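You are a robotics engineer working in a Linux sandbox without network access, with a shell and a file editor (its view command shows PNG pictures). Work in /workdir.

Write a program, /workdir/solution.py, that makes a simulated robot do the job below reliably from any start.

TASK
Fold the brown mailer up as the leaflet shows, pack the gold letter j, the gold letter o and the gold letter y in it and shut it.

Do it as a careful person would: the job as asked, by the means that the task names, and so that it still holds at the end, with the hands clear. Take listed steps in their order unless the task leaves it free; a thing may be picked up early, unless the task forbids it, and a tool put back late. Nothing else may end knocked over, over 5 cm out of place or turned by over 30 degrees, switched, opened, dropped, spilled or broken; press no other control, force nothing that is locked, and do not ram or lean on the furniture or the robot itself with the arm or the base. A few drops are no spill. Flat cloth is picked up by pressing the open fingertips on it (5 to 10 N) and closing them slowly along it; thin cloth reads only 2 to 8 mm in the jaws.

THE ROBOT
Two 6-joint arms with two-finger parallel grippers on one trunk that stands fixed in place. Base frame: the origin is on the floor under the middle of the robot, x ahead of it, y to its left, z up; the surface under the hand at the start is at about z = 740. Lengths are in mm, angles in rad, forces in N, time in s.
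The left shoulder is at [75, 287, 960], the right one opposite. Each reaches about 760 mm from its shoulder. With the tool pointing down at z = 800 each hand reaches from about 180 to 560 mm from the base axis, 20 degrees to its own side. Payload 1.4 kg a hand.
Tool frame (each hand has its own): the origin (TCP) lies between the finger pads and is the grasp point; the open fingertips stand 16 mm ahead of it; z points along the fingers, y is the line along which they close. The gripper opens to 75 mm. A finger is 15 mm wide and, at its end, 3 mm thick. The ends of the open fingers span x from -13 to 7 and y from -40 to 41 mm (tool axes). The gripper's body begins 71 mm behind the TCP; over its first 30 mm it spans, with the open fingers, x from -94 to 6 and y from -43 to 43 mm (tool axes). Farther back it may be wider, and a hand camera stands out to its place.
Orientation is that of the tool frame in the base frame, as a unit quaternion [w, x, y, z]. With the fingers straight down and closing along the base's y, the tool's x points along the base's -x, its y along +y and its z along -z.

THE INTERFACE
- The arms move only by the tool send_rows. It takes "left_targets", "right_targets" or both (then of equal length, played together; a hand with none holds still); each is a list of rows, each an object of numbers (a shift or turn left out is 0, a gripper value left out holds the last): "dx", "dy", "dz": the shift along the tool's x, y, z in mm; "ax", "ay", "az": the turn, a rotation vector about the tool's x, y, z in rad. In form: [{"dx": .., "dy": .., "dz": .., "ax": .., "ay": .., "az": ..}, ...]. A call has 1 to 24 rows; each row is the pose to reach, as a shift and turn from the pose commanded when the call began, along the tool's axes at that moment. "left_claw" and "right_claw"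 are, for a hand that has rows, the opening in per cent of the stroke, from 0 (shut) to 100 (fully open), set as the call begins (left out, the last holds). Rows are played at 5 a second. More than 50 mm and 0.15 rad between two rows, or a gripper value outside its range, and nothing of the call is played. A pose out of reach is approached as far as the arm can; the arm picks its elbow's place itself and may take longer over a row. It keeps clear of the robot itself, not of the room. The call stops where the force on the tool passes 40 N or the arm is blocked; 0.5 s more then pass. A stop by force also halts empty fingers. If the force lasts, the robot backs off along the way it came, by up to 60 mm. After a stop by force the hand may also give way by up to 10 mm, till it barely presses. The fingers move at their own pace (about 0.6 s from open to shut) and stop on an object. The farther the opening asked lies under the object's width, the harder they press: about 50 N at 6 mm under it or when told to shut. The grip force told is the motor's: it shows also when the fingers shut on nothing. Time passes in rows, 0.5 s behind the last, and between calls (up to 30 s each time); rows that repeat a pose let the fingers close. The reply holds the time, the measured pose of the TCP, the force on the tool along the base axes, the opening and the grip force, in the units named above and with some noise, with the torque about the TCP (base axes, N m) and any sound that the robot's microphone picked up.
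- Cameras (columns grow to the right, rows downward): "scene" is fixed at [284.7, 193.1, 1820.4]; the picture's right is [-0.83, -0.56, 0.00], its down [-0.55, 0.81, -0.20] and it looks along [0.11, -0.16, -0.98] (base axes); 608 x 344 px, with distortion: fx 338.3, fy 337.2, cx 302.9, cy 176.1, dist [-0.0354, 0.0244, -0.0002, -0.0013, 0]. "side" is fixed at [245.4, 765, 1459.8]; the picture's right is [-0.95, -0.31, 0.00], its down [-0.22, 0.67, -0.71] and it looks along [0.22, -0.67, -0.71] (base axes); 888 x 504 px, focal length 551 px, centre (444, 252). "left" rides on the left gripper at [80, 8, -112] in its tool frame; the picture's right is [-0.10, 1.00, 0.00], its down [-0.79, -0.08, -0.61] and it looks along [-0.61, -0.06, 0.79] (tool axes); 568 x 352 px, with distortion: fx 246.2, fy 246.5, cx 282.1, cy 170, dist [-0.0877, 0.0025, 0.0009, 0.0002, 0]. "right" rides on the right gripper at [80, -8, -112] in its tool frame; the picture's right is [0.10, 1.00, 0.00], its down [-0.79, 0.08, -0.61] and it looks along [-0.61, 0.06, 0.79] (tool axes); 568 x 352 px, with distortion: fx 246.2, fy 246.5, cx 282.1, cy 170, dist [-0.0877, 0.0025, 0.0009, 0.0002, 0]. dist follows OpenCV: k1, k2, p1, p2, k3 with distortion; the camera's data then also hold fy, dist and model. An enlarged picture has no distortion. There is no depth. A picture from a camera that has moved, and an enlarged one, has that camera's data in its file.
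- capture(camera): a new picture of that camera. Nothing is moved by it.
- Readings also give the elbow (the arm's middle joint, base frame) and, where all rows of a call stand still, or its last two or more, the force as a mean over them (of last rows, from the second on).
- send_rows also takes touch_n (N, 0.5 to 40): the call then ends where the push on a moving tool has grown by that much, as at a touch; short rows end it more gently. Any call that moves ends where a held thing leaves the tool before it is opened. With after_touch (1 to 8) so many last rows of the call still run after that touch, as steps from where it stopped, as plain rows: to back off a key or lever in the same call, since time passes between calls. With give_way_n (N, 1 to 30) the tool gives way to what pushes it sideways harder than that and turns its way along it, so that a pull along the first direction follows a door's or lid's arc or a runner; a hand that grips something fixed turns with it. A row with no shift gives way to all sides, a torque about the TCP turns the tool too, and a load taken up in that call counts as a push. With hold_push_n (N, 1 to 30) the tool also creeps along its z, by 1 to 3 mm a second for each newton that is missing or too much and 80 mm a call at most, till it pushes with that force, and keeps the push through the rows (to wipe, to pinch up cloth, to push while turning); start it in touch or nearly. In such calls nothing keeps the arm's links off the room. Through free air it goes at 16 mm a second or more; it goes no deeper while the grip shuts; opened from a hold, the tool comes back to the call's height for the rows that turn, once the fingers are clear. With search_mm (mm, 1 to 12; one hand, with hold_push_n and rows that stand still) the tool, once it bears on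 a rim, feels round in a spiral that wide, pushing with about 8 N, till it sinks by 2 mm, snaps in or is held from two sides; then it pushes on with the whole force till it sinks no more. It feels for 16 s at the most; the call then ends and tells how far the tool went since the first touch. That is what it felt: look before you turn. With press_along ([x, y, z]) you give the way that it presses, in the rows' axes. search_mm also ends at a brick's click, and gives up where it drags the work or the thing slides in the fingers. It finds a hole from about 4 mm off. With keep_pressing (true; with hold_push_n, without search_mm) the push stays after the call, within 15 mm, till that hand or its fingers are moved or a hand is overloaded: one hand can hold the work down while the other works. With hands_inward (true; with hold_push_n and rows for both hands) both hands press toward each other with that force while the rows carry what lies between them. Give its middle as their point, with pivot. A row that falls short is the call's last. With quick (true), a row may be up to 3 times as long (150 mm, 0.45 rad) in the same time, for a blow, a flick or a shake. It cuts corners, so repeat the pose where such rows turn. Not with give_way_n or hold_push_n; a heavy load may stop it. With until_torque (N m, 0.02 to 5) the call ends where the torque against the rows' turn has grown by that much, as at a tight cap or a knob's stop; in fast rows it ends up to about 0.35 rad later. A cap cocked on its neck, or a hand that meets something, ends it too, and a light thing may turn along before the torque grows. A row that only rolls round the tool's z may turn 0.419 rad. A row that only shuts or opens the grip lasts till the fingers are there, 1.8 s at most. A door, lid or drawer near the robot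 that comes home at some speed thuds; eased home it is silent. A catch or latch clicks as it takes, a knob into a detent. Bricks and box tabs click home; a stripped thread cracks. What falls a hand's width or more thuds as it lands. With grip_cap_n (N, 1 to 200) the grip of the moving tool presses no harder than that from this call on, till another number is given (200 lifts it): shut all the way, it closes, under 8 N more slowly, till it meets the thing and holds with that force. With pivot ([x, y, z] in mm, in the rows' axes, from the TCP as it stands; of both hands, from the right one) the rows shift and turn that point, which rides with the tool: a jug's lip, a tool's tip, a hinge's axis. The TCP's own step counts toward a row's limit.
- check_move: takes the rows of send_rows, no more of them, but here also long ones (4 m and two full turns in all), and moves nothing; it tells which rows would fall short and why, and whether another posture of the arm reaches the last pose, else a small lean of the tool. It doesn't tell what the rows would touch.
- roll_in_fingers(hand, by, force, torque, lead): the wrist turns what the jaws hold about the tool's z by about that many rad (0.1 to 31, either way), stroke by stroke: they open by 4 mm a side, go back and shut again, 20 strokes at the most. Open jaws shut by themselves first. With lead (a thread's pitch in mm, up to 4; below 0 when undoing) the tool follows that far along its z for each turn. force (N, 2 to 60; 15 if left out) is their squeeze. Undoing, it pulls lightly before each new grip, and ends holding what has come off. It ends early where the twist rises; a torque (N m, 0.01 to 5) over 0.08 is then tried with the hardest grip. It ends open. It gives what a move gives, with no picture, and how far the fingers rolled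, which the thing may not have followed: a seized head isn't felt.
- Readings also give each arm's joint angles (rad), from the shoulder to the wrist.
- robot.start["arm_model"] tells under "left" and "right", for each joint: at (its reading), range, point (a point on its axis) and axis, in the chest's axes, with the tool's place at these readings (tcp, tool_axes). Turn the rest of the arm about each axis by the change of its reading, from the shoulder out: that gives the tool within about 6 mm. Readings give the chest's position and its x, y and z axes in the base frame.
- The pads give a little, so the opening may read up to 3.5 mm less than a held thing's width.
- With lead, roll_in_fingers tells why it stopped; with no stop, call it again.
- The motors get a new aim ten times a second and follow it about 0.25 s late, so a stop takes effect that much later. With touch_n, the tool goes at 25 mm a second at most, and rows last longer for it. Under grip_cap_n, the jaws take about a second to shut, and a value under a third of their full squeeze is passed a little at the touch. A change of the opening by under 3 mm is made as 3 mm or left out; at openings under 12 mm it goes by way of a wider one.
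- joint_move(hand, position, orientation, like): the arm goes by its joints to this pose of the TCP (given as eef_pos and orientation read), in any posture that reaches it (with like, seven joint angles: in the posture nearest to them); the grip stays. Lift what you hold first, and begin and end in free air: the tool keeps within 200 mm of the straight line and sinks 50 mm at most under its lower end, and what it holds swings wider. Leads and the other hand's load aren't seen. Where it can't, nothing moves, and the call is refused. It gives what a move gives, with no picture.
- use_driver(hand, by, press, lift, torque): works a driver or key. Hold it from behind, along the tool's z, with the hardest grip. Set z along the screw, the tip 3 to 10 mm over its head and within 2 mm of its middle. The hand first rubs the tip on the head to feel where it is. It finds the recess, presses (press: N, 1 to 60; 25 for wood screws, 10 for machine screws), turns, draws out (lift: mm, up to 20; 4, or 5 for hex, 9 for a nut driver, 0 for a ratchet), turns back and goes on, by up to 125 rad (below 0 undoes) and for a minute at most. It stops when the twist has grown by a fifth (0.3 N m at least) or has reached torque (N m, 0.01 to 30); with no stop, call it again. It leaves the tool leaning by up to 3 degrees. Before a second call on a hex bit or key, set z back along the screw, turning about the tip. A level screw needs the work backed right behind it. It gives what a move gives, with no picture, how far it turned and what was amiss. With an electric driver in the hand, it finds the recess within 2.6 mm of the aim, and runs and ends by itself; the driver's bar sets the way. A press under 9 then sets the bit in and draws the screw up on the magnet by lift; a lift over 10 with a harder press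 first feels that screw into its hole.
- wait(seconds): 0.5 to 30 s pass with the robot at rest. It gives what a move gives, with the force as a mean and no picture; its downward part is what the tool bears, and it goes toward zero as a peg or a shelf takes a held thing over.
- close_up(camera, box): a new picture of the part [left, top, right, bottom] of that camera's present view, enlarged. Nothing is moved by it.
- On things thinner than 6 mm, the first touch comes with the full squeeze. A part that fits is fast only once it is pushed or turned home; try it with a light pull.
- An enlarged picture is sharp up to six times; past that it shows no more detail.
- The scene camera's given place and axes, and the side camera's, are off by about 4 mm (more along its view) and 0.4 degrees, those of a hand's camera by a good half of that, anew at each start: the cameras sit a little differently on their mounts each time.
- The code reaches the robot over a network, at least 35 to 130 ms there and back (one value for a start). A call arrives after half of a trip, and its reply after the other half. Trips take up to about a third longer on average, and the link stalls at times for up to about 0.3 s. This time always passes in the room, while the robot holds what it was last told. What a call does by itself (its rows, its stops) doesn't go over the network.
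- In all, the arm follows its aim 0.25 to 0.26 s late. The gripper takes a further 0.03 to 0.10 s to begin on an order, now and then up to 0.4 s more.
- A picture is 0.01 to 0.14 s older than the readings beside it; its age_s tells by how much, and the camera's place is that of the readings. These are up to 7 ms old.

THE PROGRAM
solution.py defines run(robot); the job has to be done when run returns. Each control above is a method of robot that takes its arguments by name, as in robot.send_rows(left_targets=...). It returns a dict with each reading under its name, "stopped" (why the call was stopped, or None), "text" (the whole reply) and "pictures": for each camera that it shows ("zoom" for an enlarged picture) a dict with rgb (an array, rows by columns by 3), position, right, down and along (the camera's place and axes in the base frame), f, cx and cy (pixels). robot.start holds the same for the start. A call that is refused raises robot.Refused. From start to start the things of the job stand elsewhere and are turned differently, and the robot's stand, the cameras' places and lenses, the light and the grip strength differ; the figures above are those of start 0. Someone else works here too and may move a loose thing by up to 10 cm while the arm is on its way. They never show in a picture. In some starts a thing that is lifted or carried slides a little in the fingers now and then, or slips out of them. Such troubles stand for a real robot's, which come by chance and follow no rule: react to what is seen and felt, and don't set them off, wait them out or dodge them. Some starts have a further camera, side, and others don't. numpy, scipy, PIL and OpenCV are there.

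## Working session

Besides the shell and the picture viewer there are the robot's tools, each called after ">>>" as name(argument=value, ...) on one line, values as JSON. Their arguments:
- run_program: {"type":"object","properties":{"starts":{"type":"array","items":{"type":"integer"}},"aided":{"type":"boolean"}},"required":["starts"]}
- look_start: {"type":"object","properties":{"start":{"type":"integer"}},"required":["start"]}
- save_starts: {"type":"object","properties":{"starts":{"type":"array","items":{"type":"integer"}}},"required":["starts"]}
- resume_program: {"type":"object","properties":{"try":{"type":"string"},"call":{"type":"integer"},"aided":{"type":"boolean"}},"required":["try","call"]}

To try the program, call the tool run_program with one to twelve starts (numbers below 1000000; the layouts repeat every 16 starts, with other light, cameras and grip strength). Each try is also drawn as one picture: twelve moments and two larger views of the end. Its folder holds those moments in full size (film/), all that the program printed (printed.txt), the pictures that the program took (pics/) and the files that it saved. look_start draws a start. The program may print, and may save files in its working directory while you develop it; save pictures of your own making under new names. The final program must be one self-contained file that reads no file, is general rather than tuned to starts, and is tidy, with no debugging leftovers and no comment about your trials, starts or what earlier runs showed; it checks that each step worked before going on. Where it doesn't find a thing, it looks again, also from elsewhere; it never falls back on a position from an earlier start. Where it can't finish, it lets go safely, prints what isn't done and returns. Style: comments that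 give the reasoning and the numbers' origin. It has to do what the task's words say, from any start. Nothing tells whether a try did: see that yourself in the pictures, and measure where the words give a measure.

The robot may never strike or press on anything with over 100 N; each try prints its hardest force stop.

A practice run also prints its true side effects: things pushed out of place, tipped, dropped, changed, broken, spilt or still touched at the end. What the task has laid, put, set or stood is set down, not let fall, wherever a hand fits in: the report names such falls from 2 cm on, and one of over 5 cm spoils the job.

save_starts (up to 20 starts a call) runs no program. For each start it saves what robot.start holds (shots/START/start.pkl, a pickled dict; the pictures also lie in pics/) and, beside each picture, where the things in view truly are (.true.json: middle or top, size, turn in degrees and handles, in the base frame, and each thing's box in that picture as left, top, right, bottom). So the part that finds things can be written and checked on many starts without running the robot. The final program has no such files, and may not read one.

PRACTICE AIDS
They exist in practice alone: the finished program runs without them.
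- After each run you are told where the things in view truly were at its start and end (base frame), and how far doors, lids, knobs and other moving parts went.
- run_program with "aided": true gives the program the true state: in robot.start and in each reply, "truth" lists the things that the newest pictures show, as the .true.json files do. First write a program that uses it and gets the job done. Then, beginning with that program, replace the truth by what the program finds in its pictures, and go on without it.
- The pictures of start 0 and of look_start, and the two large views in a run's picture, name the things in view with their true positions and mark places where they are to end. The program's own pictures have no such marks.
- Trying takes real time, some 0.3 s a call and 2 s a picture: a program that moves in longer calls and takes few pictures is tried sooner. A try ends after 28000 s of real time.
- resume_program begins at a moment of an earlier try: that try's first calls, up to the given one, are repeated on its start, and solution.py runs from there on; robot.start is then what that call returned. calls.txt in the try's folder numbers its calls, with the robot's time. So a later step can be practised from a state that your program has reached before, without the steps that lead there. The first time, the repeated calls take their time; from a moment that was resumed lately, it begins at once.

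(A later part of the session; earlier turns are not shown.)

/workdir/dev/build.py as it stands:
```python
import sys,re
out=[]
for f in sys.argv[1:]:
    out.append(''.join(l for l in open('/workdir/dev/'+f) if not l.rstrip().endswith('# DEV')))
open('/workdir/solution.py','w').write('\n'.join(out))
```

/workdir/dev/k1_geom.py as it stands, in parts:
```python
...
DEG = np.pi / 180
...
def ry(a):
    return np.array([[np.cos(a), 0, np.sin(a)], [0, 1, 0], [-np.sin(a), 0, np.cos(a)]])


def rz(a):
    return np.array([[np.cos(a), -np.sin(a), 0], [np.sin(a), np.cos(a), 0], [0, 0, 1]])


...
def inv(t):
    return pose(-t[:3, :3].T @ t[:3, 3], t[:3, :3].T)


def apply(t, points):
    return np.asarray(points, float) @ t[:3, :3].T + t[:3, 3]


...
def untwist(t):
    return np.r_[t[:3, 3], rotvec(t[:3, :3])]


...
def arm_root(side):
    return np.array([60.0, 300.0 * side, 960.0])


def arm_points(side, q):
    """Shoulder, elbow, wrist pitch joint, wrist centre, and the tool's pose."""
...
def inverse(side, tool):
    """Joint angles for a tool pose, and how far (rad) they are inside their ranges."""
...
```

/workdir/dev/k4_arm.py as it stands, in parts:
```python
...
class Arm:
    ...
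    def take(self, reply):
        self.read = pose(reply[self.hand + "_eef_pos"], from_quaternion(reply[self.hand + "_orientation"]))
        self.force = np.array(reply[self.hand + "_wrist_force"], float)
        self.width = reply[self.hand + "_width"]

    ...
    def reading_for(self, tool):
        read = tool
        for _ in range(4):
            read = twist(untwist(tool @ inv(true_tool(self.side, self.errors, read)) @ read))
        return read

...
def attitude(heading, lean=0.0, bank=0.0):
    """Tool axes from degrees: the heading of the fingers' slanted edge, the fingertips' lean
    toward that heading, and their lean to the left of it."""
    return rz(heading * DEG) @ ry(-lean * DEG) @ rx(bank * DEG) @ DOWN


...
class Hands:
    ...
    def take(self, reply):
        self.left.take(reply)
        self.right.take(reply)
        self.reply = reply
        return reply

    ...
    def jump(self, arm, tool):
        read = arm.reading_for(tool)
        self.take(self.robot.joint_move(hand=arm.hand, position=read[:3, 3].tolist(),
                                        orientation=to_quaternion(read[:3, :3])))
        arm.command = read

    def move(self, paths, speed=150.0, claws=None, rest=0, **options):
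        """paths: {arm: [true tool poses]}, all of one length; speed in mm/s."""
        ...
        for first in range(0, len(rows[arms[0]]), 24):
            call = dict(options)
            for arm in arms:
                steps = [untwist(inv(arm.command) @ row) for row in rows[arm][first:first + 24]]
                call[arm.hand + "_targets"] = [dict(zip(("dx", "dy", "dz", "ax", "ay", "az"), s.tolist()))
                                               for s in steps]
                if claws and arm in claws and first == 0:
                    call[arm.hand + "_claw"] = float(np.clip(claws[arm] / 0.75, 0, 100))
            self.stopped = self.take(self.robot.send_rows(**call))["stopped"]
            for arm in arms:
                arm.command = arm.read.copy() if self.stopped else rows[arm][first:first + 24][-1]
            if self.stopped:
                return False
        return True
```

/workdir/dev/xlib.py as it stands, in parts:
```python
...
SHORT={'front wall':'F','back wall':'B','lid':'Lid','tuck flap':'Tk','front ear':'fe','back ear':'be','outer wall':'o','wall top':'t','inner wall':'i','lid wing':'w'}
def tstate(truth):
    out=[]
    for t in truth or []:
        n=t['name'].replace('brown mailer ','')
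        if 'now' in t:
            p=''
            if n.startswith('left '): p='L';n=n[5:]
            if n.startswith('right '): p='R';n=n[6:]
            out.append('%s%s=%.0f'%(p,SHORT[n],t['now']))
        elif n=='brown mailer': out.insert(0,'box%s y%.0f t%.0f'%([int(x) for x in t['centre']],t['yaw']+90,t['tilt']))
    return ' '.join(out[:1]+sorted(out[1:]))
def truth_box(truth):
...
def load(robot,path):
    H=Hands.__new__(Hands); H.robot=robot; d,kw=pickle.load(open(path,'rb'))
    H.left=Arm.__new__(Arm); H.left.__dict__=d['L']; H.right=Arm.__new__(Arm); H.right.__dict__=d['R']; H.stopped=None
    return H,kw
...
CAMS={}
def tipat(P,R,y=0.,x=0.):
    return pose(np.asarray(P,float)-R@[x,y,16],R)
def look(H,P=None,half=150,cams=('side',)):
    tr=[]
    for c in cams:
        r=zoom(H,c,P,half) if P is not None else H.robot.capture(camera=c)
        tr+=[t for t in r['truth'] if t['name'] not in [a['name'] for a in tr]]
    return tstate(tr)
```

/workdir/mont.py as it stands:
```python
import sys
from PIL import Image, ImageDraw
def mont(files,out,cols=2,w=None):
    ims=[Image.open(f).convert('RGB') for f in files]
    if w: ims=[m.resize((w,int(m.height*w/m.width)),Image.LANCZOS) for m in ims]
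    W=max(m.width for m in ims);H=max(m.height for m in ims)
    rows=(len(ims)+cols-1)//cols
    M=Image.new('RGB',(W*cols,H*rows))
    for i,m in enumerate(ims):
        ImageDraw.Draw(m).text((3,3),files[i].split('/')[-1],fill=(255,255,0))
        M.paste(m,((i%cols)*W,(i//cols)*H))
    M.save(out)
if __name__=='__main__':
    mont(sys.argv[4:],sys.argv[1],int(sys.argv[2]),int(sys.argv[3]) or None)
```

View /workdir/pics/m.png

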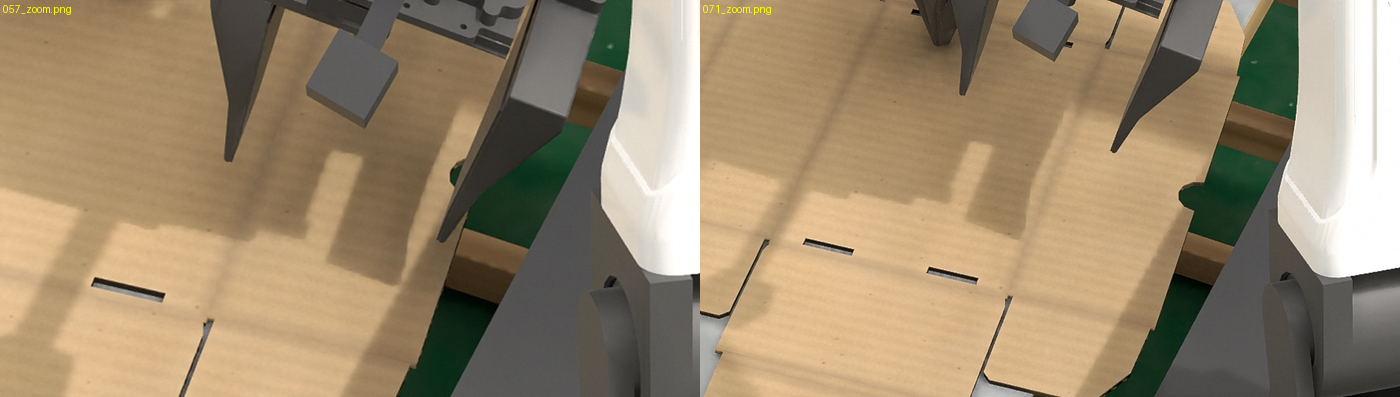

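```bash
cd /workdir/dev; cat >> xlib.py <<'E'
def extra(r):
    known=('time_s','left_eef','left_ori','left_wrist','left_ft','left_wid','left_grasp','left_joint a','left_elbow','right_eef','right_ori','right_wrist','right_ft','right_wid','right_grasp','right_joint a','right_elbow','chest','left joints allow','right joints allow')
    return ' | '.join(l for l in r['text'].split('\n') if l and not l.startswith(known))
def chk(H,arm,T):
    s=untwist(inv(arm.command)@arm.reading_for(T))
    r=H.robot.check_move(**{arm.hand+'_targets':[dict(zip(("dx", "dy", "dz", "ax", "ay", "az"), s.tolist()))]})
    return r['text']
E
cat > x2.py <<'E'
from xlib import *  # DEV
def run(robot):
    H,kw=load(robot,'/workdir/runs/005_start10/cal.pkl'); box=kw['box']; CAMS.update(kw['cams'])
    L,Rr=H.left,H.right; B=box[:3,:3]
    W=lambda u,v,z: apply(box,[u,v,z])
    Rh=B@attitude(70,25)
    H.jump(Rr,tipat(W(20,-70,100),Rh)); H.move({Rr:[tipat(W(20,-70,15),Rh)]},claws={Rr:0}); H.move({Rr:[tipat(W(20,-70,-6),Rh)]},speed=40)
    Rl=B@attitude(-90,0,12); y=-37.5; v=55
    H.jump(L,tipat(W(-146,v,100),Rl,y)); print(extra(H.reply))
    print(chk(H,L,tipat(W(-146,v,10),Rl,y)))
    print(chk(H,L,tipat(W(-146,v+100,10),Rl,y)))
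    H.move({L:[tipat(W(-146,v,10),Rl,y)]},claws={L:75}); print(extra(H.reply)); print(list(H.reply))
    look(H,cams=('side','scene'))
    pickle.dump((L.read,Rr.read),open('reads.pkl','wb'))
E
python3 build.py k1_geom.py k2_model.py k3_vision.py k4_arm.py xlib.py x2.py
```

```text
(no output)
```

>>> resume_program(try="runs/005_start10", call=38, aided=true)

```text
start 10: the program ran to its end; ended at 42 s after 9 calls; force stops 0; side effects: joy box is still touched; picture: runs/007_start10/film.png
truly, at the start (base frame, mm): brown mailer middle [358.0, 60.0, 741.0], turned -82.0 degrees; gold letter j middle [638.0, -323.0, 757.0], turned -109.0 degrees; brown mailer inside top [362.0, 60.0, 743.0], turned -82.0 degrees; gold letter o middle [554.0, -295.0, 757.0], turned -109.0 degrees; gold letter y middle [471.0, -267.0, 757.0], turned -109.0 degrees; brown mailer front wall middle [260.0, 46.0, 741.0], turned to 0.0 degrees (shut 90.0, open 0.0); brown mailer right front ear middle [278.0, -75.0, 741.0], turned to 0.0 degrees (shut 90.0, open 0.0); brown mailer right outer wall middle [376.0, -75.0, 741.0], turned to 0.0 degrees (shut 90.0, open 0.0); brown mailer left front ear middle [245.0, 168.0, 741.0], turned to -0.0 degrees (shut 90.0, open 0.0); brown mailer right wall top middle [382.0, -116.0, 741.0], turned to 0.0 degrees (shut 90.0, open 0.0); brown mailer left outer wall middle [340.0, 194.0, 741.0], turned to 0.0 degrees (shut 90.0, open 0.0); brown mailer back wall middle [456.0, 73.0, 741.0], turned to -0.0 degrees (shut 90.0, open 0.0); brown mailer right back ear middle [471.0, -49.0, 741.0], turned to 0.0 degrees (shut 90.0, open 0.0); brown mailer right inner wall middle [387.0, -156.0, 741.0], turned to 0.0 degrees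 (shut 90.0, open 0.0); brown mailer left wall top middle [335.0, 235.0, 741.0], turned to 0.0 degrees (shut 90.0, open 0.0); brown mailer left back ear middle [439.0, 194.0, 741.0], turned to 0.0 degrees (shut 90.0, open 0.0)
truly, at the end (base frame, mm): brown mailer middle [358.0, 60.0, 741.0], turned -82.0 degrees; gold letter j middle [638.0, -323.0, 757.0], turned -109.0 degrees; brown mailer inside top [362.0, 60.0, 743.0], turned -82.0 degrees; gold letter o middle [554.0, -295.0, 757.0], turned -109.0 degrees; gold letter y middle [471.0, -267.0, 757.0], turned -109.0 degrees; brown mailer right outer wall middle [376.0, -75.0, 741.0], turned to 0.0 degrees (shut 90.0, open 0.0); brown mailer front wall middle [260.0, 47.0, 741.0], turned to 0.0 degrees (shut 90.0, open 0.0); brown mailer left front ear middle [245.0, 168.0, 742.0], turned to -0.0 degrees (shut 90.0, open 0.0); brown mailer right back ear middle [471.0, -49.0, 741.0], turned to 0.0 degrees (shut 90.0, open 0.0); brown mailer right wall top middle [382.0, -116.0, 742.0], turned to -0.0 degrees (shut 90.0, open 0.0); brown mailer back wall middle [457.0, 73.0, 741.0], turned to 0.0 degrees (shut 90.0, open 0.0); brown mailer right front ear middle [278.0, -75.0, 741.0], turned to 0.0 degrees (shut 90.0, open 0.0); brown mailer right inner wall middle [387.0, -155.0, 742.0], turned to -0.0 degrees (shut 90.0, open 0.0); brown mailer left outer wall middle [340.0, 195.0, 742.0], turned to 0.0 degrees (shut 90.0, open 0.0); brown mailer left wall top middle [335.0, 235.0, 742.0], turned to -0.0 degrees (shut 90.0, open 0.0); brown mailer right lid wing middle [568.0, -28.0, 742.0], turned to 0.0 degrees (shut 90.0, open 0.0)
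truly, parts that move: brown mailer front wall turns from 90 (shut) to 0 (open) degrees: 0 at the start, 0 to 0 on the way, 0 at the end; brown mailer right front ear turns from 90 (shut) to 0 (open) degrees: 0 at the start, 0 to 0 on the way, 0 at the end; brown mailer right outer wall turns from 90 (shut) to 0 (open) degrees: 0 at the start, 0 to 0 on the way, 0 at the end; brown mailer left front ear turns from 90 (shut) to 0 (open) degrees: -0 at the start, -0 to -0 on the way, -0 at the end; brown mailer right wall top turns from 90 (shut) to 0 (open) degrees: 0 at the start, 0 to 0 on the way, -0 at the end; brown mailer left outer wall turns from 90 (shut) to 0 (open) degrees: 0 at the start, 0 to 0 on the way, 0 at the end; brown mailer back wall turns from 90 (shut) to 0 (open) degrees: -0 at the start, -0 to -0 on the way, 0 at the end; brown mailer right back ear turns from 90 (shut) to 0 (open) degrees: 0 at the start, 0 to 0 on the way, 0 at the end

left hand would fall short: row 1 (row 1: the arm would meet the robot's body; short by 14.0 mm and 0.0 rad; no clear posture reaches the last pose from here; it does with the tool turned by [-0.035, 0.262, 0.0] rad about the base axes)
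left hand would fall short: row 1 (row 1: the arm would meet the robot's body; short by 75.0 mm and 0.0 rad; no clear posture reaches the last pose from here; it does with the tool turned by [-0.07, 0.524, 0.0] rad about the base axes)
left hand out of reach, approached as far as the arm can: row 3 (row 3: the arm would meet the robot's body; short by 9.0 mm and 0.0 rad)
['stopped', 'text', 'time_s', 'left_eef_pos', 'left_orientation', 'left_wrist_force', 'left_ft_torque', 'left_width', 'left_grasp_force', 'left_joint angles', 'left_elbow', 'left hand out of reach, approached as far as the arm can', 'right_eef_pos', 'right_orientation', 'right_wrist_force', 'right_ft_torque', 'right_width', 'right_grasp_force', 'right_joint angles', 'right_elbow', "left joints allow a turn about the tool's z of", 'chest position', 'chest axes', 'truth', 'pictures']
```

```bash
cd /workdir/dev; python3 - <<'E'
s=open('k4_arm.py').read()
s=s.replace("""            self.stopped = self.take(self.robot.send_rows(**call))["stopped"]
""","""            reply = self.take(self.robot.send_rows(**call))
            self.stopped = reply["stopped"] or next((f"{key}: {reply[key]}" for key in reply if "out of reach" in key), None)
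""")
open('k4_arm.py','w').write(s)
s=open('xlib.py').read()
s=s.replace("def tstate(truth):","def tstate(truth,only=None):").replace("    return ' '.join(out[:1]+sorted(out[1:]))","    if only: out=[o for o in out if o.split('=')[0].split('[')[0] in only.split()]\n    return ' '.join(out[:1]+sorted(out[1:]))")
open('xlib.py','w').write(s)
E
cat > x2.py <<'E'
from xlib import *  # DEV
def run(robot):
    H,kw=load(robot,'/workdir/runs/005_start10/cal.pkl'); box=kw['box']; CAMS.update(kw['cams'])
    L,Rr=H.left,H.right; B=box[:3,:3]
    W=lambda u,v,z: apply(box,[u,v,z])
    Rh=B@attitude(70,25)
    H.jump(Rr,tipat(W(0,-40,100),Rh)); H.move({Rr:[tipat(W(0,-40,15),Rh)]},claws={Rr:0}); H.move({Rr:[tipat(W(0,-40,-6),Rh)]},speed=40)
    Rl=B@attitude(0,0,-14); y=37.5; u=0
    H.jump(L,tipat(W(u,265,100),Rl,y)); H.move({L:[tipat(W(u,265,10),Rl,y)]},claws={L:75})
    def go(v,z,sp=30):
        H.move({L:[tipat(W(u,v,z),Rl,y)]},speed=sp)
        print('cmd %.0f %.0f'%(v,z),'tip',apply(inv(box)@L.tool,[0,y,16]),'F',B.T@L.force,H.stopped or '',tstate(H.reply['truth'],'box Lo Lt Li'))
    go(265,0); look(H,W(0,240,10),60); go(255,0); go(250,0); go(245,0)
    look(H,W(0,240,10),60)
    go(245,4); go(245,8); go(244,14)
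    look(H,W(0,240,10),60)
    for a in (15,30,45,60,75,90):
        go(98.3+135*np.cos(a*DEG),1.5+135*np.sin(a*DEG),60)
        if a in(30,60,90): look(H,W(0,150,60),120)
    for a in (80,70,60,45,30):
        go(98.3+135*np.cos(a*DEG),1.5+135*np.sin(a*DEG),60)
    look(H,W(0,150,60),120)
E
python3 build.py k1_geom.py k2_model.py k3_vision.py k4_arm.py xlib.py x2.py
```

```text
(no output)
```

>>> resume_program(try="runs/005_start10", call=38, aided=true)

```text
start 10: the program ran to its end; ended at 60 s after 30 calls; force stops 0; side effects: joy box is still touched; picture: runs/008_start10/film.png
truly, at the start (base frame, mm): brown mailer middle [358.0, 60.0, 741.0], turned -82.0 degrees; gold letter j middle [638.0, -323.0, 757.0], turned -109.0 degrees; brown mailer inside top [362.0, 60.0, 743.0], turned -82.0 degrees; gold letter o middle [554.0, -295.0, 757.0], turned -109.0 degrees; gold letter y middle [471.0, -267.0, 757.0], turned -109.0 degrees; brown mailer front wall middle [260.0, 46.0, 741.0], turned to 0.0 degrees (shut 90.0, open 0.0); brown mailer right front ear middle [278.0, -75.0, 741.0], turned to 0.0 degrees (shut 90.0, open 0.0); brown mailer right outer wall middle [376.0, -75.0, 741.0], turned to 0.0 degrees (shut 90.0, open 0.0); brown mailer left front ear middle [245.0, 168.0, 741.0], turned to -0.0 degrees (shut 90.0, open 0.0); brown mailer right wall top middle [382.0, -116.0, 741.0], turned to 0.0 degrees (shut 90.0, open 0.0); brown mailer left outer wall middle [340.0, 194.0, 741.0], turned to 0.0 degrees (shut 90.0, open 0.0); brown mailer back wall middle [456.0, 73.0, 741.0], turned to -0.0 degrees (shut 90.0, open 0.0); brown mailer right back ear middle [471.0, -49.0, 741.0], turned to 0.0 degrees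 (shut 90.0, open 0.0); brown mailer right inner wall middle [387.0, -156.0, 741.0], turned to 0.0 degrees (shut 90.0, open 0.0); brown mailer left wall top middle [335.0, 235.0, 741.0], turned to 0.0 degrees (shut 90.0, open 0.0); brown mailer left back ear middle [439.0, 194.0, 741.0], turned to 0.0 degrees (shut 90.0, open 0.0)
truly, at the end (base frame, mm): brown mailer middle [358.0, 60.0, 741.0], turned -82.0 degrees; gold letter j middle [638.0, -323.0, 757.0], turned -109.0 degrees; brown mailer inside top [362.0, 60.0, 743.0], turned -82.0 degrees; gold letter o middle [554.0, -295.0, 757.0], turned -109.0 degrees; gold letter y middle [471.0, -267.0, 757.0], turned -109.0 degrees; brown mailer left wall top middle [335.0, 235.0, 742.0], turned to 3.1 degrees (shut 90.0, open 0.0); brown mailer right outer wall middle [376.0, -75.0, 742.0], turned to 0.0 degrees (shut 90.0, open 0.0); brown mailer left inner wall middle [330.0, 275.0, 743.0], turned to -1.6 degrees (shut 90.0, open 0.0); brown mailer left outer wall middle [340.0, 195.0, 741.0], turned to -0.0 degrees (shut 90.0, open 0.0); brown mailer front wall middle [261.0, 47.0, 741.0], turned to 0.0 degrees (shut 90.0, open 0.0); brown mailer back wall middle [457.0, 73.0, 741.0], turned to 0.0 degrees (shut 90.0, open 0.0); brown mailer right front ear middle [278.0, -75.0, 742.0], turned to 0.0 degrees (shut 90.0, open 0.0); brown mailer right back ear middle [472.0, -49.0, 742.0], turned to 0.0 degrees (shut 90.0, open 0.0); brown mailer right wall top middle [382.0, -115.0, 742.0], turned to -0.0 degrees (shut 90.0, open 0.0); brown mailer left front ear middle [245.0, 169.0, 742.0], turned to 0.0 degrees (shut 90.0, open 0.0); brown mailer left back ear middle [439.0, 194.0, 742.0], turned to 0.0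 degrees (shut 90.0, open 0.0)
truly, parts that move: brown mailer front wall turns from 90 (shut) to 0 (open) degrees: 0 at the start, 0 to 0 on the way, 0 at the end; brown mailer right front ear turns from 90 (shut) to 0 (open) degrees: 0 at the start, 0 to 0 on the way, 0 at the end; brown mailer right outer wall turns from 90 (shut) to 0 (open) degrees: 0 at the start, 0 to 0 on the way, 0 at the end; brown mailer left front ear turns from 90 (shut) to 0 (open) degrees: -0 at the start, -0 to -0 on the way, 0 at the end; brown mailer right wall top turns from 90 (shut) to 0 (open) degrees: 0 at the start, 0 to 0 on the way, -0 at the end; brown mailer left outer wall turns from 90 (shut) to 0 (open) degrees: 0 at the start, 0 to 11.1 on the way, -0 at the end; brown mailer back wall turns from 90 (shut) to 0 (open) degrees: -0 at the start, -0 to -0 on the way, 0 at the end; brown mailer right back ear turns from 90 (shut) to 0 (open) degrees: 0 at the start, 0 to 0 on the way, 0 at the end
cmd 265 0 tip [  1.1 265.3   2.2] F [-1.2  0.5  4. ]  box[358, 60, 741] y8 t0 Li=-0 Lo=0 Lt=-0
cmd 255 0 tip [  0.7 257.2   2.7] F [-1.1  0.2  1.5]  box[358, 60, 741] y8 t0 Li=-0 Lo=0 Lt=-0
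cmd 250 0 tip [  1.5 255.    2.5] F [-0.   2.1  1.7]  box[358, 60, 741] y8 t0 Li=-0 Lo=0 Lt=-0
cmd 245 0 tip [  1.1 251.7   2.4] F [-1.8  2.8  3.5]  box[358, 60, 741] y8 t0 Li=-0 Lo=0 Lt=-0
cmd 245 4 tip [  0.5 251.7   2.9] F [-0.4  1.1 -1. ]  box[358, 60, 741] y8 t0 Li=-0 Lo=0 Lt=-0
cmd 245 8 tip [  0.2 251.6   5. ] F [-0.6  1.3 -2.6]  box[358, 60, 741] y8 t0 Li=0 Lo=1 Lt=-0
cmd 244 14 tip [  0.1 251.7  10. ] F [ 0.9  1.4 -1.7]  box[358, 60, 741] y8 t0 Li=0 Lo=2 Lt=1
cmd 229 36 tip [ -0.2 246.2  33.6] F [-1.1  6.1  0.6]  box[358, 60, 741] y8 t0 Li=8 Lo=4 Lt=8
cmd 215 69 tip [ -1.5 232.3  66.6] F [ 0.7  2.9 -0.7]  box[358, 60, 741] y8 t0 Li=14 Lo=11 Lt=15
cmd 194 97 tip [ -0.7 197.6  93.7] F [-0.6  0.4 -0.3]  box[358, 60, 741] y8 t0 Li=-2 Lo=-0 Lt=3
cmd 166 118 tip [  0.2 169.2 115.6] F [-0.  -0.3  0.2]  box[358, 60, 741] y8 t0 Li=-2 Lo=-0 Lt=3
cmd 133 132 tip [ -0.4 133.2 132.5] F [-0.7  0.8 -0.8]  box[358, 60, 741] y8 t0 Lo=-0 Lt=3
cmd 98 136 tip [ -0.8  99.2 135.8] F [-0.2  0.4  0.5]  box[358, 60, 741] y8 t0 Lo=-0 Lt=3
cmd 122 134 tip [ -1.4 120.9 132.1] F [ 2.  -0.3  0. ]  box[358, 60, 741] y8 t0 Lo=-0 Lt=3
cmd 144 128 tip [ -0.8 144.  126.6] F [ 1.2 -1.2 -0.4]  box[358, 60, 741] y8 t0 Lo=-0 Lt=3
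cmd 166 118 tip [ -0.6 165.4 117. ] F [ 1.6 -0.1  0.5]  box[358, 60, 741] y8 t0 Li=-2 Lo=-0 Lt=3
cmd 194 97 tip [  1.1 193.7  99.7] F [ 1.  -0.5  0.4]  box[358, 60, 741] y8 t0 Li=-2 Lo=-0 Lt=3
cmd 215 69 tip [  0.8 214.7  70.9] F [-0.9 -0.5  0.5]  box[358, 60, 741] y8 t0 Li=-2 Lo=-0 Lt=3
```

```bash
cd /workdir; python3 mont.py pics/m.png 2 700 $(ls runs/008_start10/pics/*zoom.png | sed -n '1,4p')
```

```text
(no output)
```

View /workdir/pics/m.png

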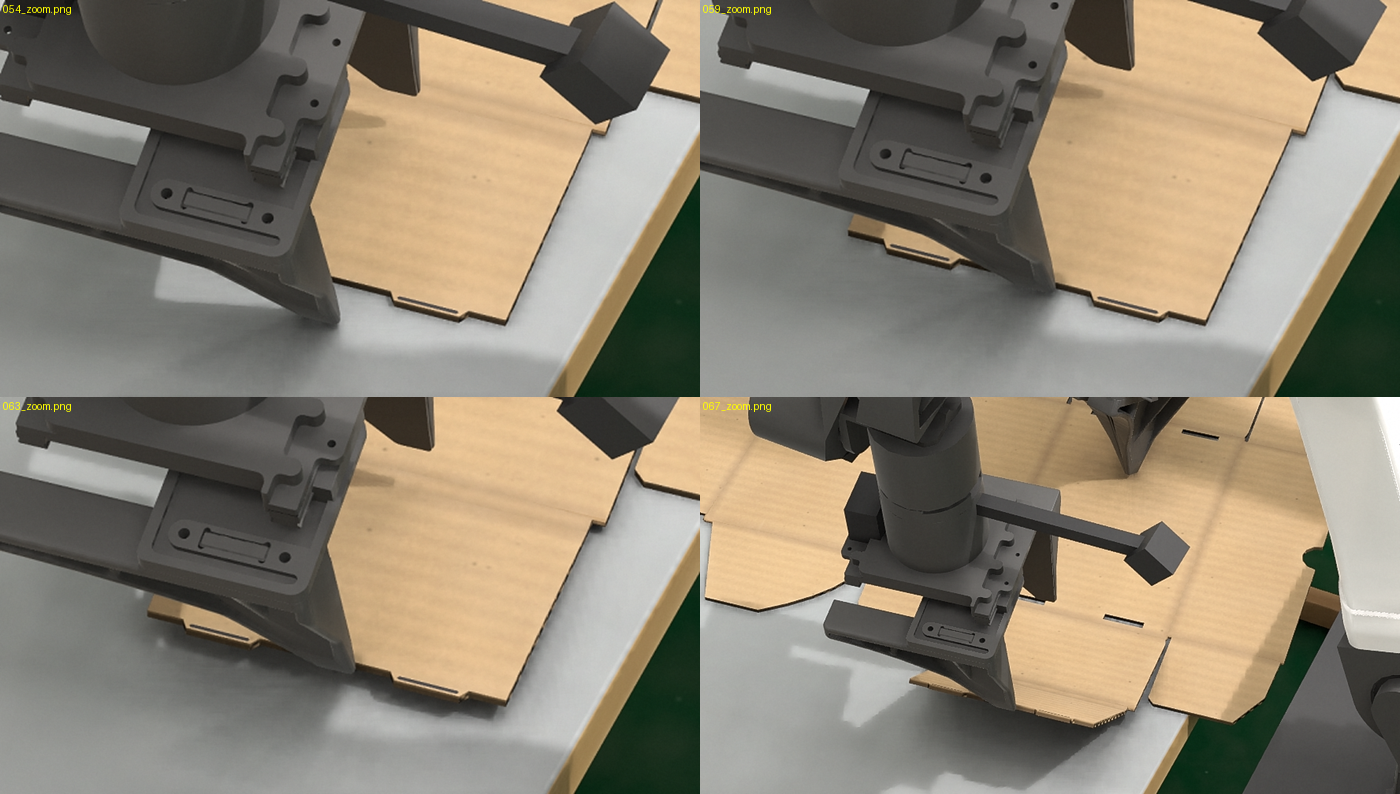

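```bash
cd /workdir/dev; cat > x2.py <<'E'
from xlib import *  # DEV
def run(robot):
    H,kw=load(robot,'/workdir/runs/005_start10/cal.pkl'); box=kw['box']; CAMS.update(kw['cams'])
    L,Rr=H.left,H.right; B=box[:3,:3]
    W=lambda u,v,z: apply(box,[u,v,z])
    Rh=B@attitude(70,35)
    H.jump(Rr,tipat(W(0,-70,100),Rh)); H.move({Rr:[tipat(W(0,-70,15),Rh)]},claws={Rr:0}); H.move({Rr:[tipat(W(0,-70,-6),Rh)]},speed=40)
    Rl=B@attitude(0,0,-50); y=37.5; u=0
    H.jump(L,tipat(W(u,265,100),Rl,y)); H.move({L:[tipat(W(u,265,10),Rl,y)]},claws={L:75})
    def go(v,z,sp=30,bk=50,u=0):
        H.move({L:[tipat(W(u,v,z),B@attitude(0,0,-bk),y)]},speed=sp)
        print('cmd %.0f %.0f'%(v,z),'tip',apply(inv(box)@L.tool,[0,y,16]),'F',B.T@L.force,H.stopped or '',tstate(H.reply['truth'],'box Lo Lt Li'))
    go(265,0); go(250,0); go(245,0)
    look(H,W(0,240,10),60)
    go(245,8); go(244,14);go(235,20)
    look(H,W(0,240,10),60)
    go(220,20);go(200,25);go(180,30,bk=40)
    look(H,W(0,200,30),100)
    go(150,35,bk=30); go(125,45,bk=20); go(100,55,bk=5)
    look(H,W(0,150,60),120)
    go(125,45,bk=20); go(160,45,bk=20); go(220,45,bk=40)
    print(look(H,W(0,150,60),120))
    robot.wait(seconds=20);print(look(H,W(0,150,60),120))
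E
python3 build.py k1_geom.py k2_model.py k3_vision.py k4_arm.py xlib.py x2.py
```

```text
(no output)
```

>>> resume_program(try="runs/005_start10", call=38, aided=true)

```text
start 10: the program ran to its end; ended at 85 s after 27 calls; force stops 0; side effects: joy box is still touched; picture: runs/009_start10/film.png
truly, at the start (base frame, mm): brown mailer middle [358.0, 60.0, 741.0], turned -82.0 degrees; gold letter j middle [638.0, -323.0, 757.0], turned -109.0 degrees; brown mailer inside top [362.0, 60.0, 743.0], turned -82.0 degrees; gold letter o middle [554.0, -295.0, 757.0], turned -109.0 degrees; gold letter y middle [471.0, -267.0, 757.0], turned -109.0 degrees; brown mailer front wall middle [260.0, 46.0, 741.0], turned to 0.0 degrees (shut 90.0, open 0.0); brown mailer right front ear middle [278.0, -75.0, 741.0], turned to 0.0 degrees (shut 90.0, open 0.0); brown mailer right outer wall middle [376.0, -75.0, 741.0], turned to 0.0 degrees (shut 90.0, open 0.0); brown mailer left front ear middle [245.0, 168.0, 741.0], turned to -0.0 degrees (shut 90.0, open 0.0); brown mailer right wall top middle [382.0, -116.0, 741.0], turned to 0.0 degrees (shut 90.0, open 0.0); brown mailer left outer wall middle [340.0, 194.0, 741.0], turned to 0.0 degrees (shut 90.0, open 0.0); brown mailer back wall middle [456.0, 73.0, 741.0], turned to -0.0 degrees (shut 90.0, open 0.0); brown mailer right back ear middle [471.0, -49.0, 741.0], turned to 0.0 degrees (shut 90.0, open 0.0); brown mailer right inner wall middle [387.0, -156.0, 741.0], turned to 0.0 degrees (shut 90.0, open 0.0); brown mailer left wall top middle [335.0, 235.0, 741.0], turned to 0.0 degrees (shut 90.0, open 0.0); brown mailer left back ear middle [439.0, 194.0, 741.0], turned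 to 0.0 degrees (shut 90.0, open 0.0)
truly, at the end (base frame, mm): brown mailer middle [362.0, 64.0, 741.0], turned -82.0 degrees; gold letter j middle [638.0, -323.0, 757.0], turned -109.0 degrees; brown mailer inside top [366.0, 64.0, 743.0], turned -82.0 degrees; gold letter o middle [554.0, -295.0, 757.0], turned -109.0 degrees; gold letter y middle [471.0, -267.0, 757.0], turned -109.0 degrees; brown mailer right outer wall middle [380.0, -71.0, 741.0], turned to 0.0 degrees (shut 90.0, open 0.0); brown mailer left inner wall middle [333.0, 279.0, 742.0], turned to -0.0 degrees (shut 90.0, open 0.0); brown mailer left wall top middle [338.0, 239.0, 742.0], turned to -0.0 degrees (shut 90.0, open 0.0); brown mailer left outer wall middle [344.0, 199.0, 742.0], turned to 0.0 degrees (shut 90.0, open 0.0); brown mailer right wall top middle [386.0, -111.0, 742.0], turned to -0.0 degrees (shut 90.0, open 0.0); brown mailer right front ear middle [282.0, -71.0, 742.0], turned to 0.0 degrees (shut 90.0, open 0.0); brown mailer right back ear middle [475.0, -45.0, 742.0], turned to 0.0 degrees (shut 90.0, open 0.0); brown mailer front wall middle [264.0, 51.0, 742.0], turned to 0.0 degrees (shut 90.0, open 0.0); brown mailer back wall middle [460.0, 77.0, 741.0], turned to 0.0 degrees (shut 90.0, open 0.0); brown mailer left front ear middle [249.0, 172.0, 742.0], turned to -0.0 degrees (shut 90.0, open 0.0); brown mailer right inner wall middle [391.0, -151.0, 742.0], turned to -0.0 degrees (shut 90.0, open 0.0)
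truly, parts that move: brown mailer front wall turns from 90 (shut) to 0 (open) degrees: 0 at the start, 0 to 0 on the way, 0 at the end; brown mailer right front ear turns from 90 (shut) to 0 (open) degrees: 0 at the start, 0 to 0 on the way, 0 at the end; brown mailer right outer wall turns from 90 (shut) to 0 (open) degrees: 0 at the start, 0 to 0 on the way, 0 at the end; brown mailer left front ear turns from 90 (shut) to 0 (open) degrees: -0 at the start, -0 to -0 on the way, -0 at the end; brown mailer right wall top turns from 90 (shut) to 0 (open) degrees: 0 at the start, 0 to 0 on the way, -0 at the end; brown mailer left outer wall turns from 90 (shut) to 0 (open) degrees: 0 at the start, 0 to 0 on the way, 0 at the end; brown mailer back wall turns from 90 (shut) to 0 (open) degrees: -0 at the start, -0 to -0 on the way, 0 at the end; brown mailer right back ear turns from 90 (shut) to 0 (open) degrees: 0 at the start, 0 to 0 on the way, 0 at the end
cmd 265 0 tip [ -0.7 264.5   4.3] F [-0.7  1.9  3.5]  box[361, 63, 741] y8 t0 Li=-0 Lo=0 Lt=-0
cmd 250 0 tip [  2.3 259.2   4.6] F [0.2 6.7 5.8]  box[361, 64, 741] y8 t0 Li=-0 Lo=0 Lt=-0
cmd 245 0 tip [  5.  256.    4.6] F [0.5 6.  4.7]  box[361, 63, 741] y8 t0 Li=-0 Lo=0 Lt=-0
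cmd 245 8 tip [  3.1 255.9   5.2] F [1.7 4.8 0.5]  box[361, 63, 741] y8 t0 Li=-0 Lo=0 Lt=-0
cmd 244 14 tip [  1.7 250.2  10. ] F [-0.2  0.4 -1.1]  box[361, 63, 741] y8 t0 Li=-0 Lo=0 Lt=-0
cmd 235 20 tip [ -1.2 235.8  17. ] F [ 0.3  0.6 -0.3]  box[361, 63, 741] y8 t0 Li=-0 Lo=0 Lt=-0
cmd 220 20 tip [ -0.5 221.   17.8] F [ 0.8  1.2 -0.6]  box[361, 63, 741] y8 t0 Li=-0 Lo=0 Lt=-0
cmd 200 25 tip [  0.2 200.3  23.2] F [ 1.7  0.3 -1.6]  box[361, 63, 741] y8 t0 Li=-0 Lo=0 Lt=-0
cmd 180 30 tip [ -0.5 179.6  28.7] F [ 2.2  1.4 -0.7]  box[362, 63, 741] y8 t0 Li=-0 Lo=0 Lt=-0
cmd 150 35 tip [ -1.9 151.   32.2] F [-0.3  0.3  0.1]  box[362, 63, 741] y8 t0 Li=-0 Lo=0 Lt=-0
cmd 125 45 tip [ -1.2 125.3  44.2] F [-0.7  0.2  0.1]  box[362, 63, 741] y8 t0 Li=-0 Lo=0 Lt=-0
cmd 100 55 tip [  0.  100.6  56. ] F [-1.8  1.4  0.7]  box[362, 63, 741] y8 t0 Lo=0 Lt=-0
cmd 125 45 tip [ -1.  125.6  44.4] F [ 1.  -1.2 -0.5]  box[362, 64, 741] y8 t0 Li=-0 Lo=0 Lt=-0
cmd 160 45 tip [  1.  160.7  43.1] F [ 0.  -0.7 -0.5]  box[362, 64, 741] y8 t0 Li=-0 Lo=0 Lt=-0
cmd 220 45 tip [  0.3 221.1  44.8] F [-0.7  0.4  0. ]  box[362, 64, 741] y8 t0 Li=-0 Lo=0 Lt=-0
box[362, 64, 741] y8 t0 B=0 F=0 Lfe=-0 Li=-0 Lo=0 Lt=-0 Rbe=0 Rfe=0 Ri=-0 Ro=0 Rt=-0
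box[362, 64, 741] y8 t0 B=0 F=0 Lfe=-0 Li=-0 Lo=0 Lt=-0 Rbe=0 Rfe=0 Ri=-0 Ro=0 Rt=-0
```

```bash
cd /workdir/dev
cat > x2.py <<'E'
from xlib import *  # DEV
def jacobian(side,q):
    pts,T=arm_points(side,q); sw=rz(q[0]); p=T[:3,3]
    axes=[np.array([0,0,1.]),sw[:,1],sw[:,1],sw[:,1],sw@ry(q[1]+q[2]+q[3])[:,0],T[:3,2]]
    org=[arm_root(side),pts[0],pts[1],pts[2],pts[3],pts[3]]
    return np.array([np.r_[np.cross(a,p-o)/1000,a] for a,o in zip(axes,org)]).T
def run(robot):
    H,kw=load(robot,'/workdir/runs/005_start10/cal.pkl'); box=kw['box']; CAMS.update(kw['cams'])
    L,Rr=H.left,H.right; B=box[:3,:3]
    W=lambda u,v,z: apply(box,[u,v,z])
    D=[]
    def rec(A):
        H.take(robot.wait(seconds=.5))
        q=inverse(A.side,A.read)[0]; qc=inverse(A.side,A.command)[0]
        D.append((qc-q,jacobian(A.side,q).T@np.r_[A.force,H.reply[A.hand+'_ft_torque']]))
    P=W(100,300,0)
    for R in (attitude(-50,30),attitude(0,0,30),attitude(-30,-10,-30)):
        H.jump(L,tipat(P+[0,0,100],R)); H.move({L:[tipat(P+[0,0,10],R)]},claws={L:0})
        for d in ([0,0,-5],[0,0,-15],[8,0,-15],[-8,0,-15],[0,8,-15],[0,-8,-15],[0,0,-5]):
            H.move({L:[tipat(P+d,R)]}); rec(L)
        H.move({L:[tipat(P+[0,0,100],R)]})
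    D=np.array(D)
    for j in range(6):
        k=np.polyfit(D[:,0,j],-D[:,1,j],1); print(j,'k %.1f off %.2f'%tuple(k),'res %.2f'%np.std(-D[:,1,j]-np.polyval(k,D[:,0,j])),'range',np.degrees(np.ptp(D[:,0,j])))
    pickle.dump(D,open('stiff.pkl','wb'))
    Rh=B@attitude(70,25)
    H.jump(Rr,tipat(W(0,-70,100),Rh)); H.move({Rr:[tipat(W(0,-70,15),Rh)]},claws={Rr:0}); H.move({Rr:[tipat(W(0,-70,-6),Rh)]},speed=40)
    # left wing, at its tip
    y=37.5; u=207
    def go(v,z,sp=30,bk=14):
        H.move({L:[tipat(W(u,v,z),B@attitude(0,0,-bk),y)]},speed=sp)
        print('cmd %.0f %.0f'%(v,z),'tip',apply(inv(box)@L.tool,[0,y,16]),'F',B.T@L.force,H.stopped or '',tstate(H.reply['truth'],'box Lw Lid'))
    def arc(a,r,**k): go(86+r*np.cos(a*DEG),1.5+r*np.sin(a*DEG),**k)
    H.jump(L,tipat(W(u,165,100),B@attitude(0,0,-14),y)); H.move({L:[tipat(W(u,165,10),B@attitude(0,0,-14),y)]},claws={L:75})
    go(165,0); go(145,0); look(H,W(u,130,10),70)
    for a in (10,20,30,40): arc(a,59)
    arc(40,80); go(170,10); go(150,10,bk=30); look(H,W(u,130,10),70)
    for a in (30,45,60,45,75,55,90,65,105,80,120,90,135,100): arc(a,45,sp=80,bk=30)
    print(look(H,W(u,100,30),100))
    robot.wait(seconds=20);print(look(H,W(u,100,30),100))
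E
python3 build.py k1_geom.py k2_model.py k3_vision.py k4_arm.py xlib.py x2.py
```

```text
(no output)
```

>>> resume_program(try="runs/005_start10", call=38, aided=true)

```text
start 10: the program crashed; ended at 68 s after 35 calls; force stops 1, the hardest at 40 N; side effects: none; picture: runs/010_start10/film.png
truly, at the start (base frame, mm): brown mailer middle [358.0, 60.0, 741.0], turned -82.0 degrees; gold letter j middle [638.0, -323.0, 757.0], turned -109.0 degrees; brown mailer inside top [362.0, 60.0, 743.0], turned -82.0 degrees; gold letter o middle [554.0, -295.0, 757.0], turned -109.0 degrees; gold letter y middle [471.0, -267.0, 757.0], turned -109.0 degrees; brown mailer front wall middle [260.0, 46.0, 741.0], turned to 0.0 degrees (shut 90.0, open 0.0); brown mailer right front ear middle [278.0, -75.0, 741.0], turned to 0.0 degrees (shut 90.0, open 0.0); brown mailer right outer wall middle [376.0, -75.0, 741.0], turned to 0.0 degrees (shut 90.0, open 0.0); brown mailer left front ear middle [245.0, 168.0, 741.0], turned to -0.0 degrees (shut 90.0, open 0.0); brown mailer right wall top middle [382.0, -116.0, 741.0], turned to 0.0 degrees (shut 90.0, open 0.0); brown mailer left outer wall middle [340.0, 194.0, 741.0], turned to 0.0 degrees (shut 90.0, open 0.0); brown mailer back wall middle [456.0, 73.0, 741.0], turned to -0.0 degrees (shut 90.0, open 0.0); brown mailer right back ear middle [471.0, -49.0, 741.0], turned to 0.0 degrees (shut 90.0, open 0.0); brown mailer right inner wall middle [387.0, -156.0, 741.0], turned to 0.0 degrees (shut 90.0, open 0.0); brown mailer left wall top middle [335.0, 235.0, 741.0], turned to 0.0 degrees (shut 90.0, open 0.0); brown mailer left back ear middle [439.0, 194.0, 741.0], turned to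 0.0 degrees (shut 90.0, open 0.0)
truly, at the end (base frame, mm): brown mailer middle [358.0, 60.0, 741.0], turned -82.0 degrees; gold letter j middle [638.0, -323.0, 757.0], turned -109.0 degrees; brown mailer inside top [362.0, 60.0, 743.0], turned -82.0 degrees; gold letter o middle [554.0, -295.0, 757.0], turned -109.0 degrees; gold letter y middle [471.0, -267.0, 757.0], turned -109.0 degrees; brown mailer left inner wall middle [329.0, 275.0, 741.0], turned to 0.0 degrees (shut 90.0, open 0.0); brown mailer left wall top middle [335.0, 235.0, 741.0], turned to 0.0 degrees (shut 90.0, open 0.0); brown mailer left back ear middle [439.0, 194.0, 741.0], turned to 0.0 degrees (shut 90.0, open 0.0); brown mailer left outer wall middle [340.0, 194.0, 741.0], turned to 0.0 degrees (shut 90.0, open 0.0); brown mailer left lid wing middle [538.0, 200.0, 741.0], turned to 0.0 degrees (shut 90.0, open 0.0); brown mailer left front ear middle [245.0, 168.0, 741.0], turned to -0.0 degrees (shut 90.0, open 0.0); brown mailer back wall middle [456.0, 73.0, 741.0], turned to -0.0 degrees (shut 90.0, open 0.0); brown mailer lid middle [553.0, 86.0, 741.0], turned to -0.0 degrees (shut 90.0, open 0.0); brown mailer front wall middle [260.0, 46.0, 741.0], turned to 0.0 degrees (shut 90.0, open 0.0); brown mailer tuck flap middle [646.0, 98.0, 741.0], turned to -0.0 degrees (shut 90.0, open 0.0); brown mailer right back ear middle [471.0, -49.0, 741.0], turned to 0.0 degrees (shut 90.0, open 0.0)
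truly, parts that move: brown mailer front wall turns from 90 (shut) to 0 (open) degrees: 0 at the start, 0 to 0 on the way, 0 at the end; brown mailer right front ear turns from 90 (shut) to 0 (open) degrees: 0 at the start, 0 to 0 on the way, 0 at the end; brown mailer right outer wall turns from 90 (shut) to 0 (open) degrees: 0 at the start, 0 to 0 on the way, 0 at the end; brown mailer left front ear turns from 90 (shut) to 0 (open) degrees: -0 at the start, -0 to -0 on the way, -0 at the end; brown mailer right wall top turns from 90 (shut) to 0 (open) degrees: 0 at the start, 0 to 0 on the way, 0 at the end; brown mailer left outer wall turns from 90 (shut) to 0 (open) degrees: 0 at the start, 0 to 0 on the way, 0 at the end; brown mailer back wall turns from 90 (shut) to 0 (open) degrees: -0 at the start, -0 to -0 on the way, -0 at the end; brown mailer right back ear turns from 90 (shut) to 0 (open) degrees: 0 at the start, 0 to 0 on the way, 0 at the end
Traceback (most recent call last):
  File "solution.py", line 532, in run
    H.jump(L,tipat(P+[0,0,100],R)); H.move({L:[tipat(P+[0,0,10],R)]},claws={L:0})
    ~~~~~~^^^^^^^^^^^^^^^^^^^^^^^^
  File "solution.py", line 414, in jump
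    self.take(self.robot.joint_move(hand=arm.hand, position=read[:3, 3].tolist(),
              ~~~~~~~~~~~~~~~~~~~~~^^^^^^^^^^^^^^^^^^^^^^^^^^^^^^^^^^^^^^^^^^^^^^
Refused: it found no way there; nothing moved
```

```bash
cd /workdir; tail -22 runs/010_start10/calls.txt | tr '\n' ';'; python3 mont.py pics/m.png 4 480 $(ls runs/010_start10/film/*.png | tail -8)
```

```text
51 46.6 s send_rows;52 47.6 s wait;53 48.4 s send_rows;54 49.4 s wait;55 50.8 s send_rows;56 51.9 s joint_move;57 53.1 s send_rows;58 54.1 s send_rows;59 55.1 s wait;60 55.9 s send_rows;61 56.9 s wait;62 57.7 s send_rows;63 58.7 s wait;64 59.5 s send_rows;65 60.5 s wait;66 61.5 s send_rows;67 62.5 s wait;68 63.3 s send_rows;69 64.3 s wait;70 65.1 s send_rows;71 66.1 s wait;72 67.5 s send_rows;
```

View /workdir/pics/m.png

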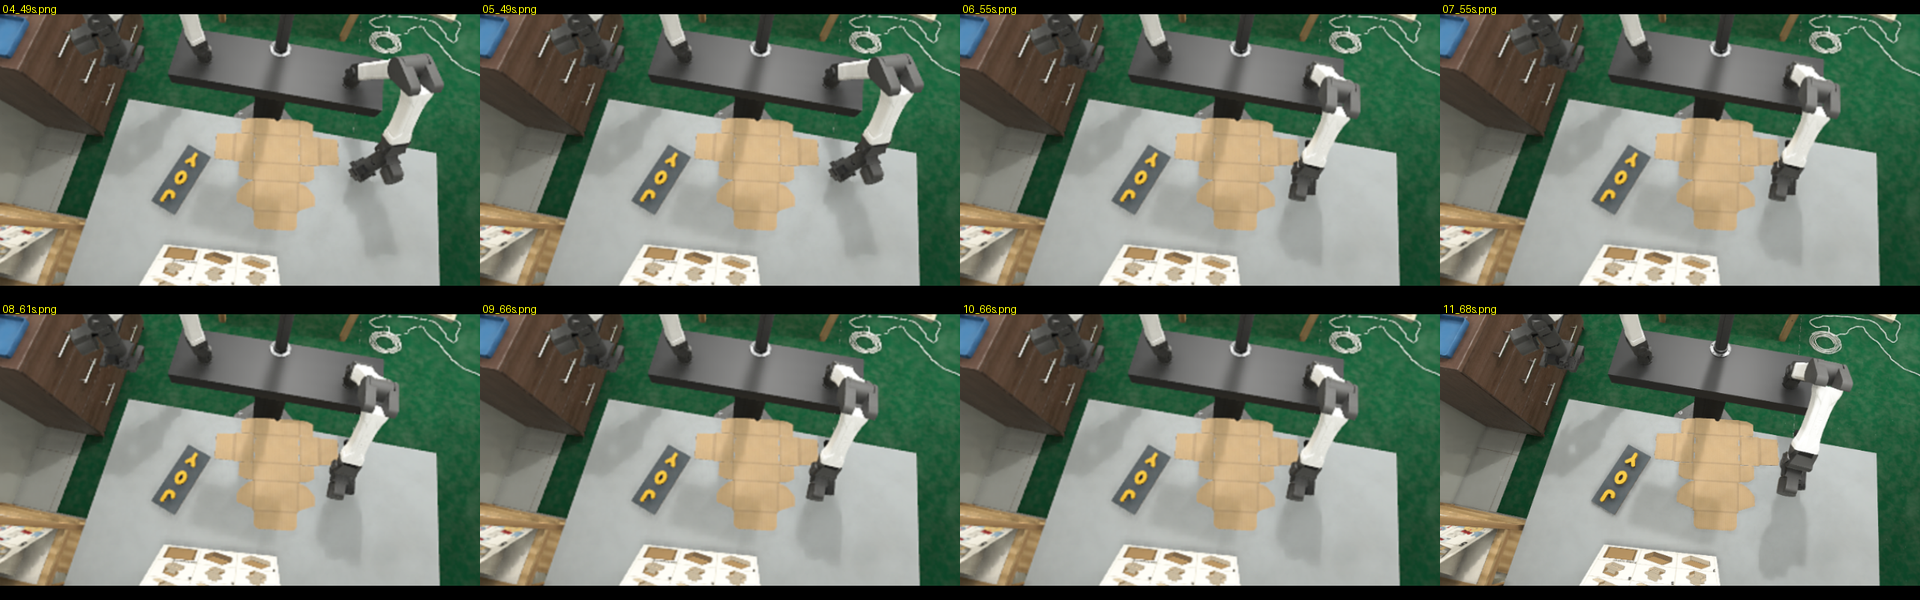

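```bash
cd /workdir/dev; python3 - <<'E'
s=open('x2.py').read()
s=s.replace("attitude(-30,-10,-30)","attitude(-30,10,-30)")
s=s.replace("for d in ([0,0,-5],[0,0,-15],[8,0,-15],[-8,0,-15],[0,8,-15],[0,-8,-15],[0,0,-5]):","for d in ([0,0,-4],[0,0,-8],[5,0,-8],[-5,0,-8],[0,5,-8],[0,-5,-8]):")
s=s.replace("rec(L)\n","print(d,L.force,H.stopped or '',apply(L.tool,[0,0,16])-P,np.degrees(inverse(1,L.command)[0]-inverse(1,L.read)[0]).round(1)); rec(L)\n")
open('x2.py','w').write(s)
E
python3 build.py k1_geom.py k2_model.py k3_vision.py k4_arm.py xlib.py x2.py
```

```text
(no output)
```

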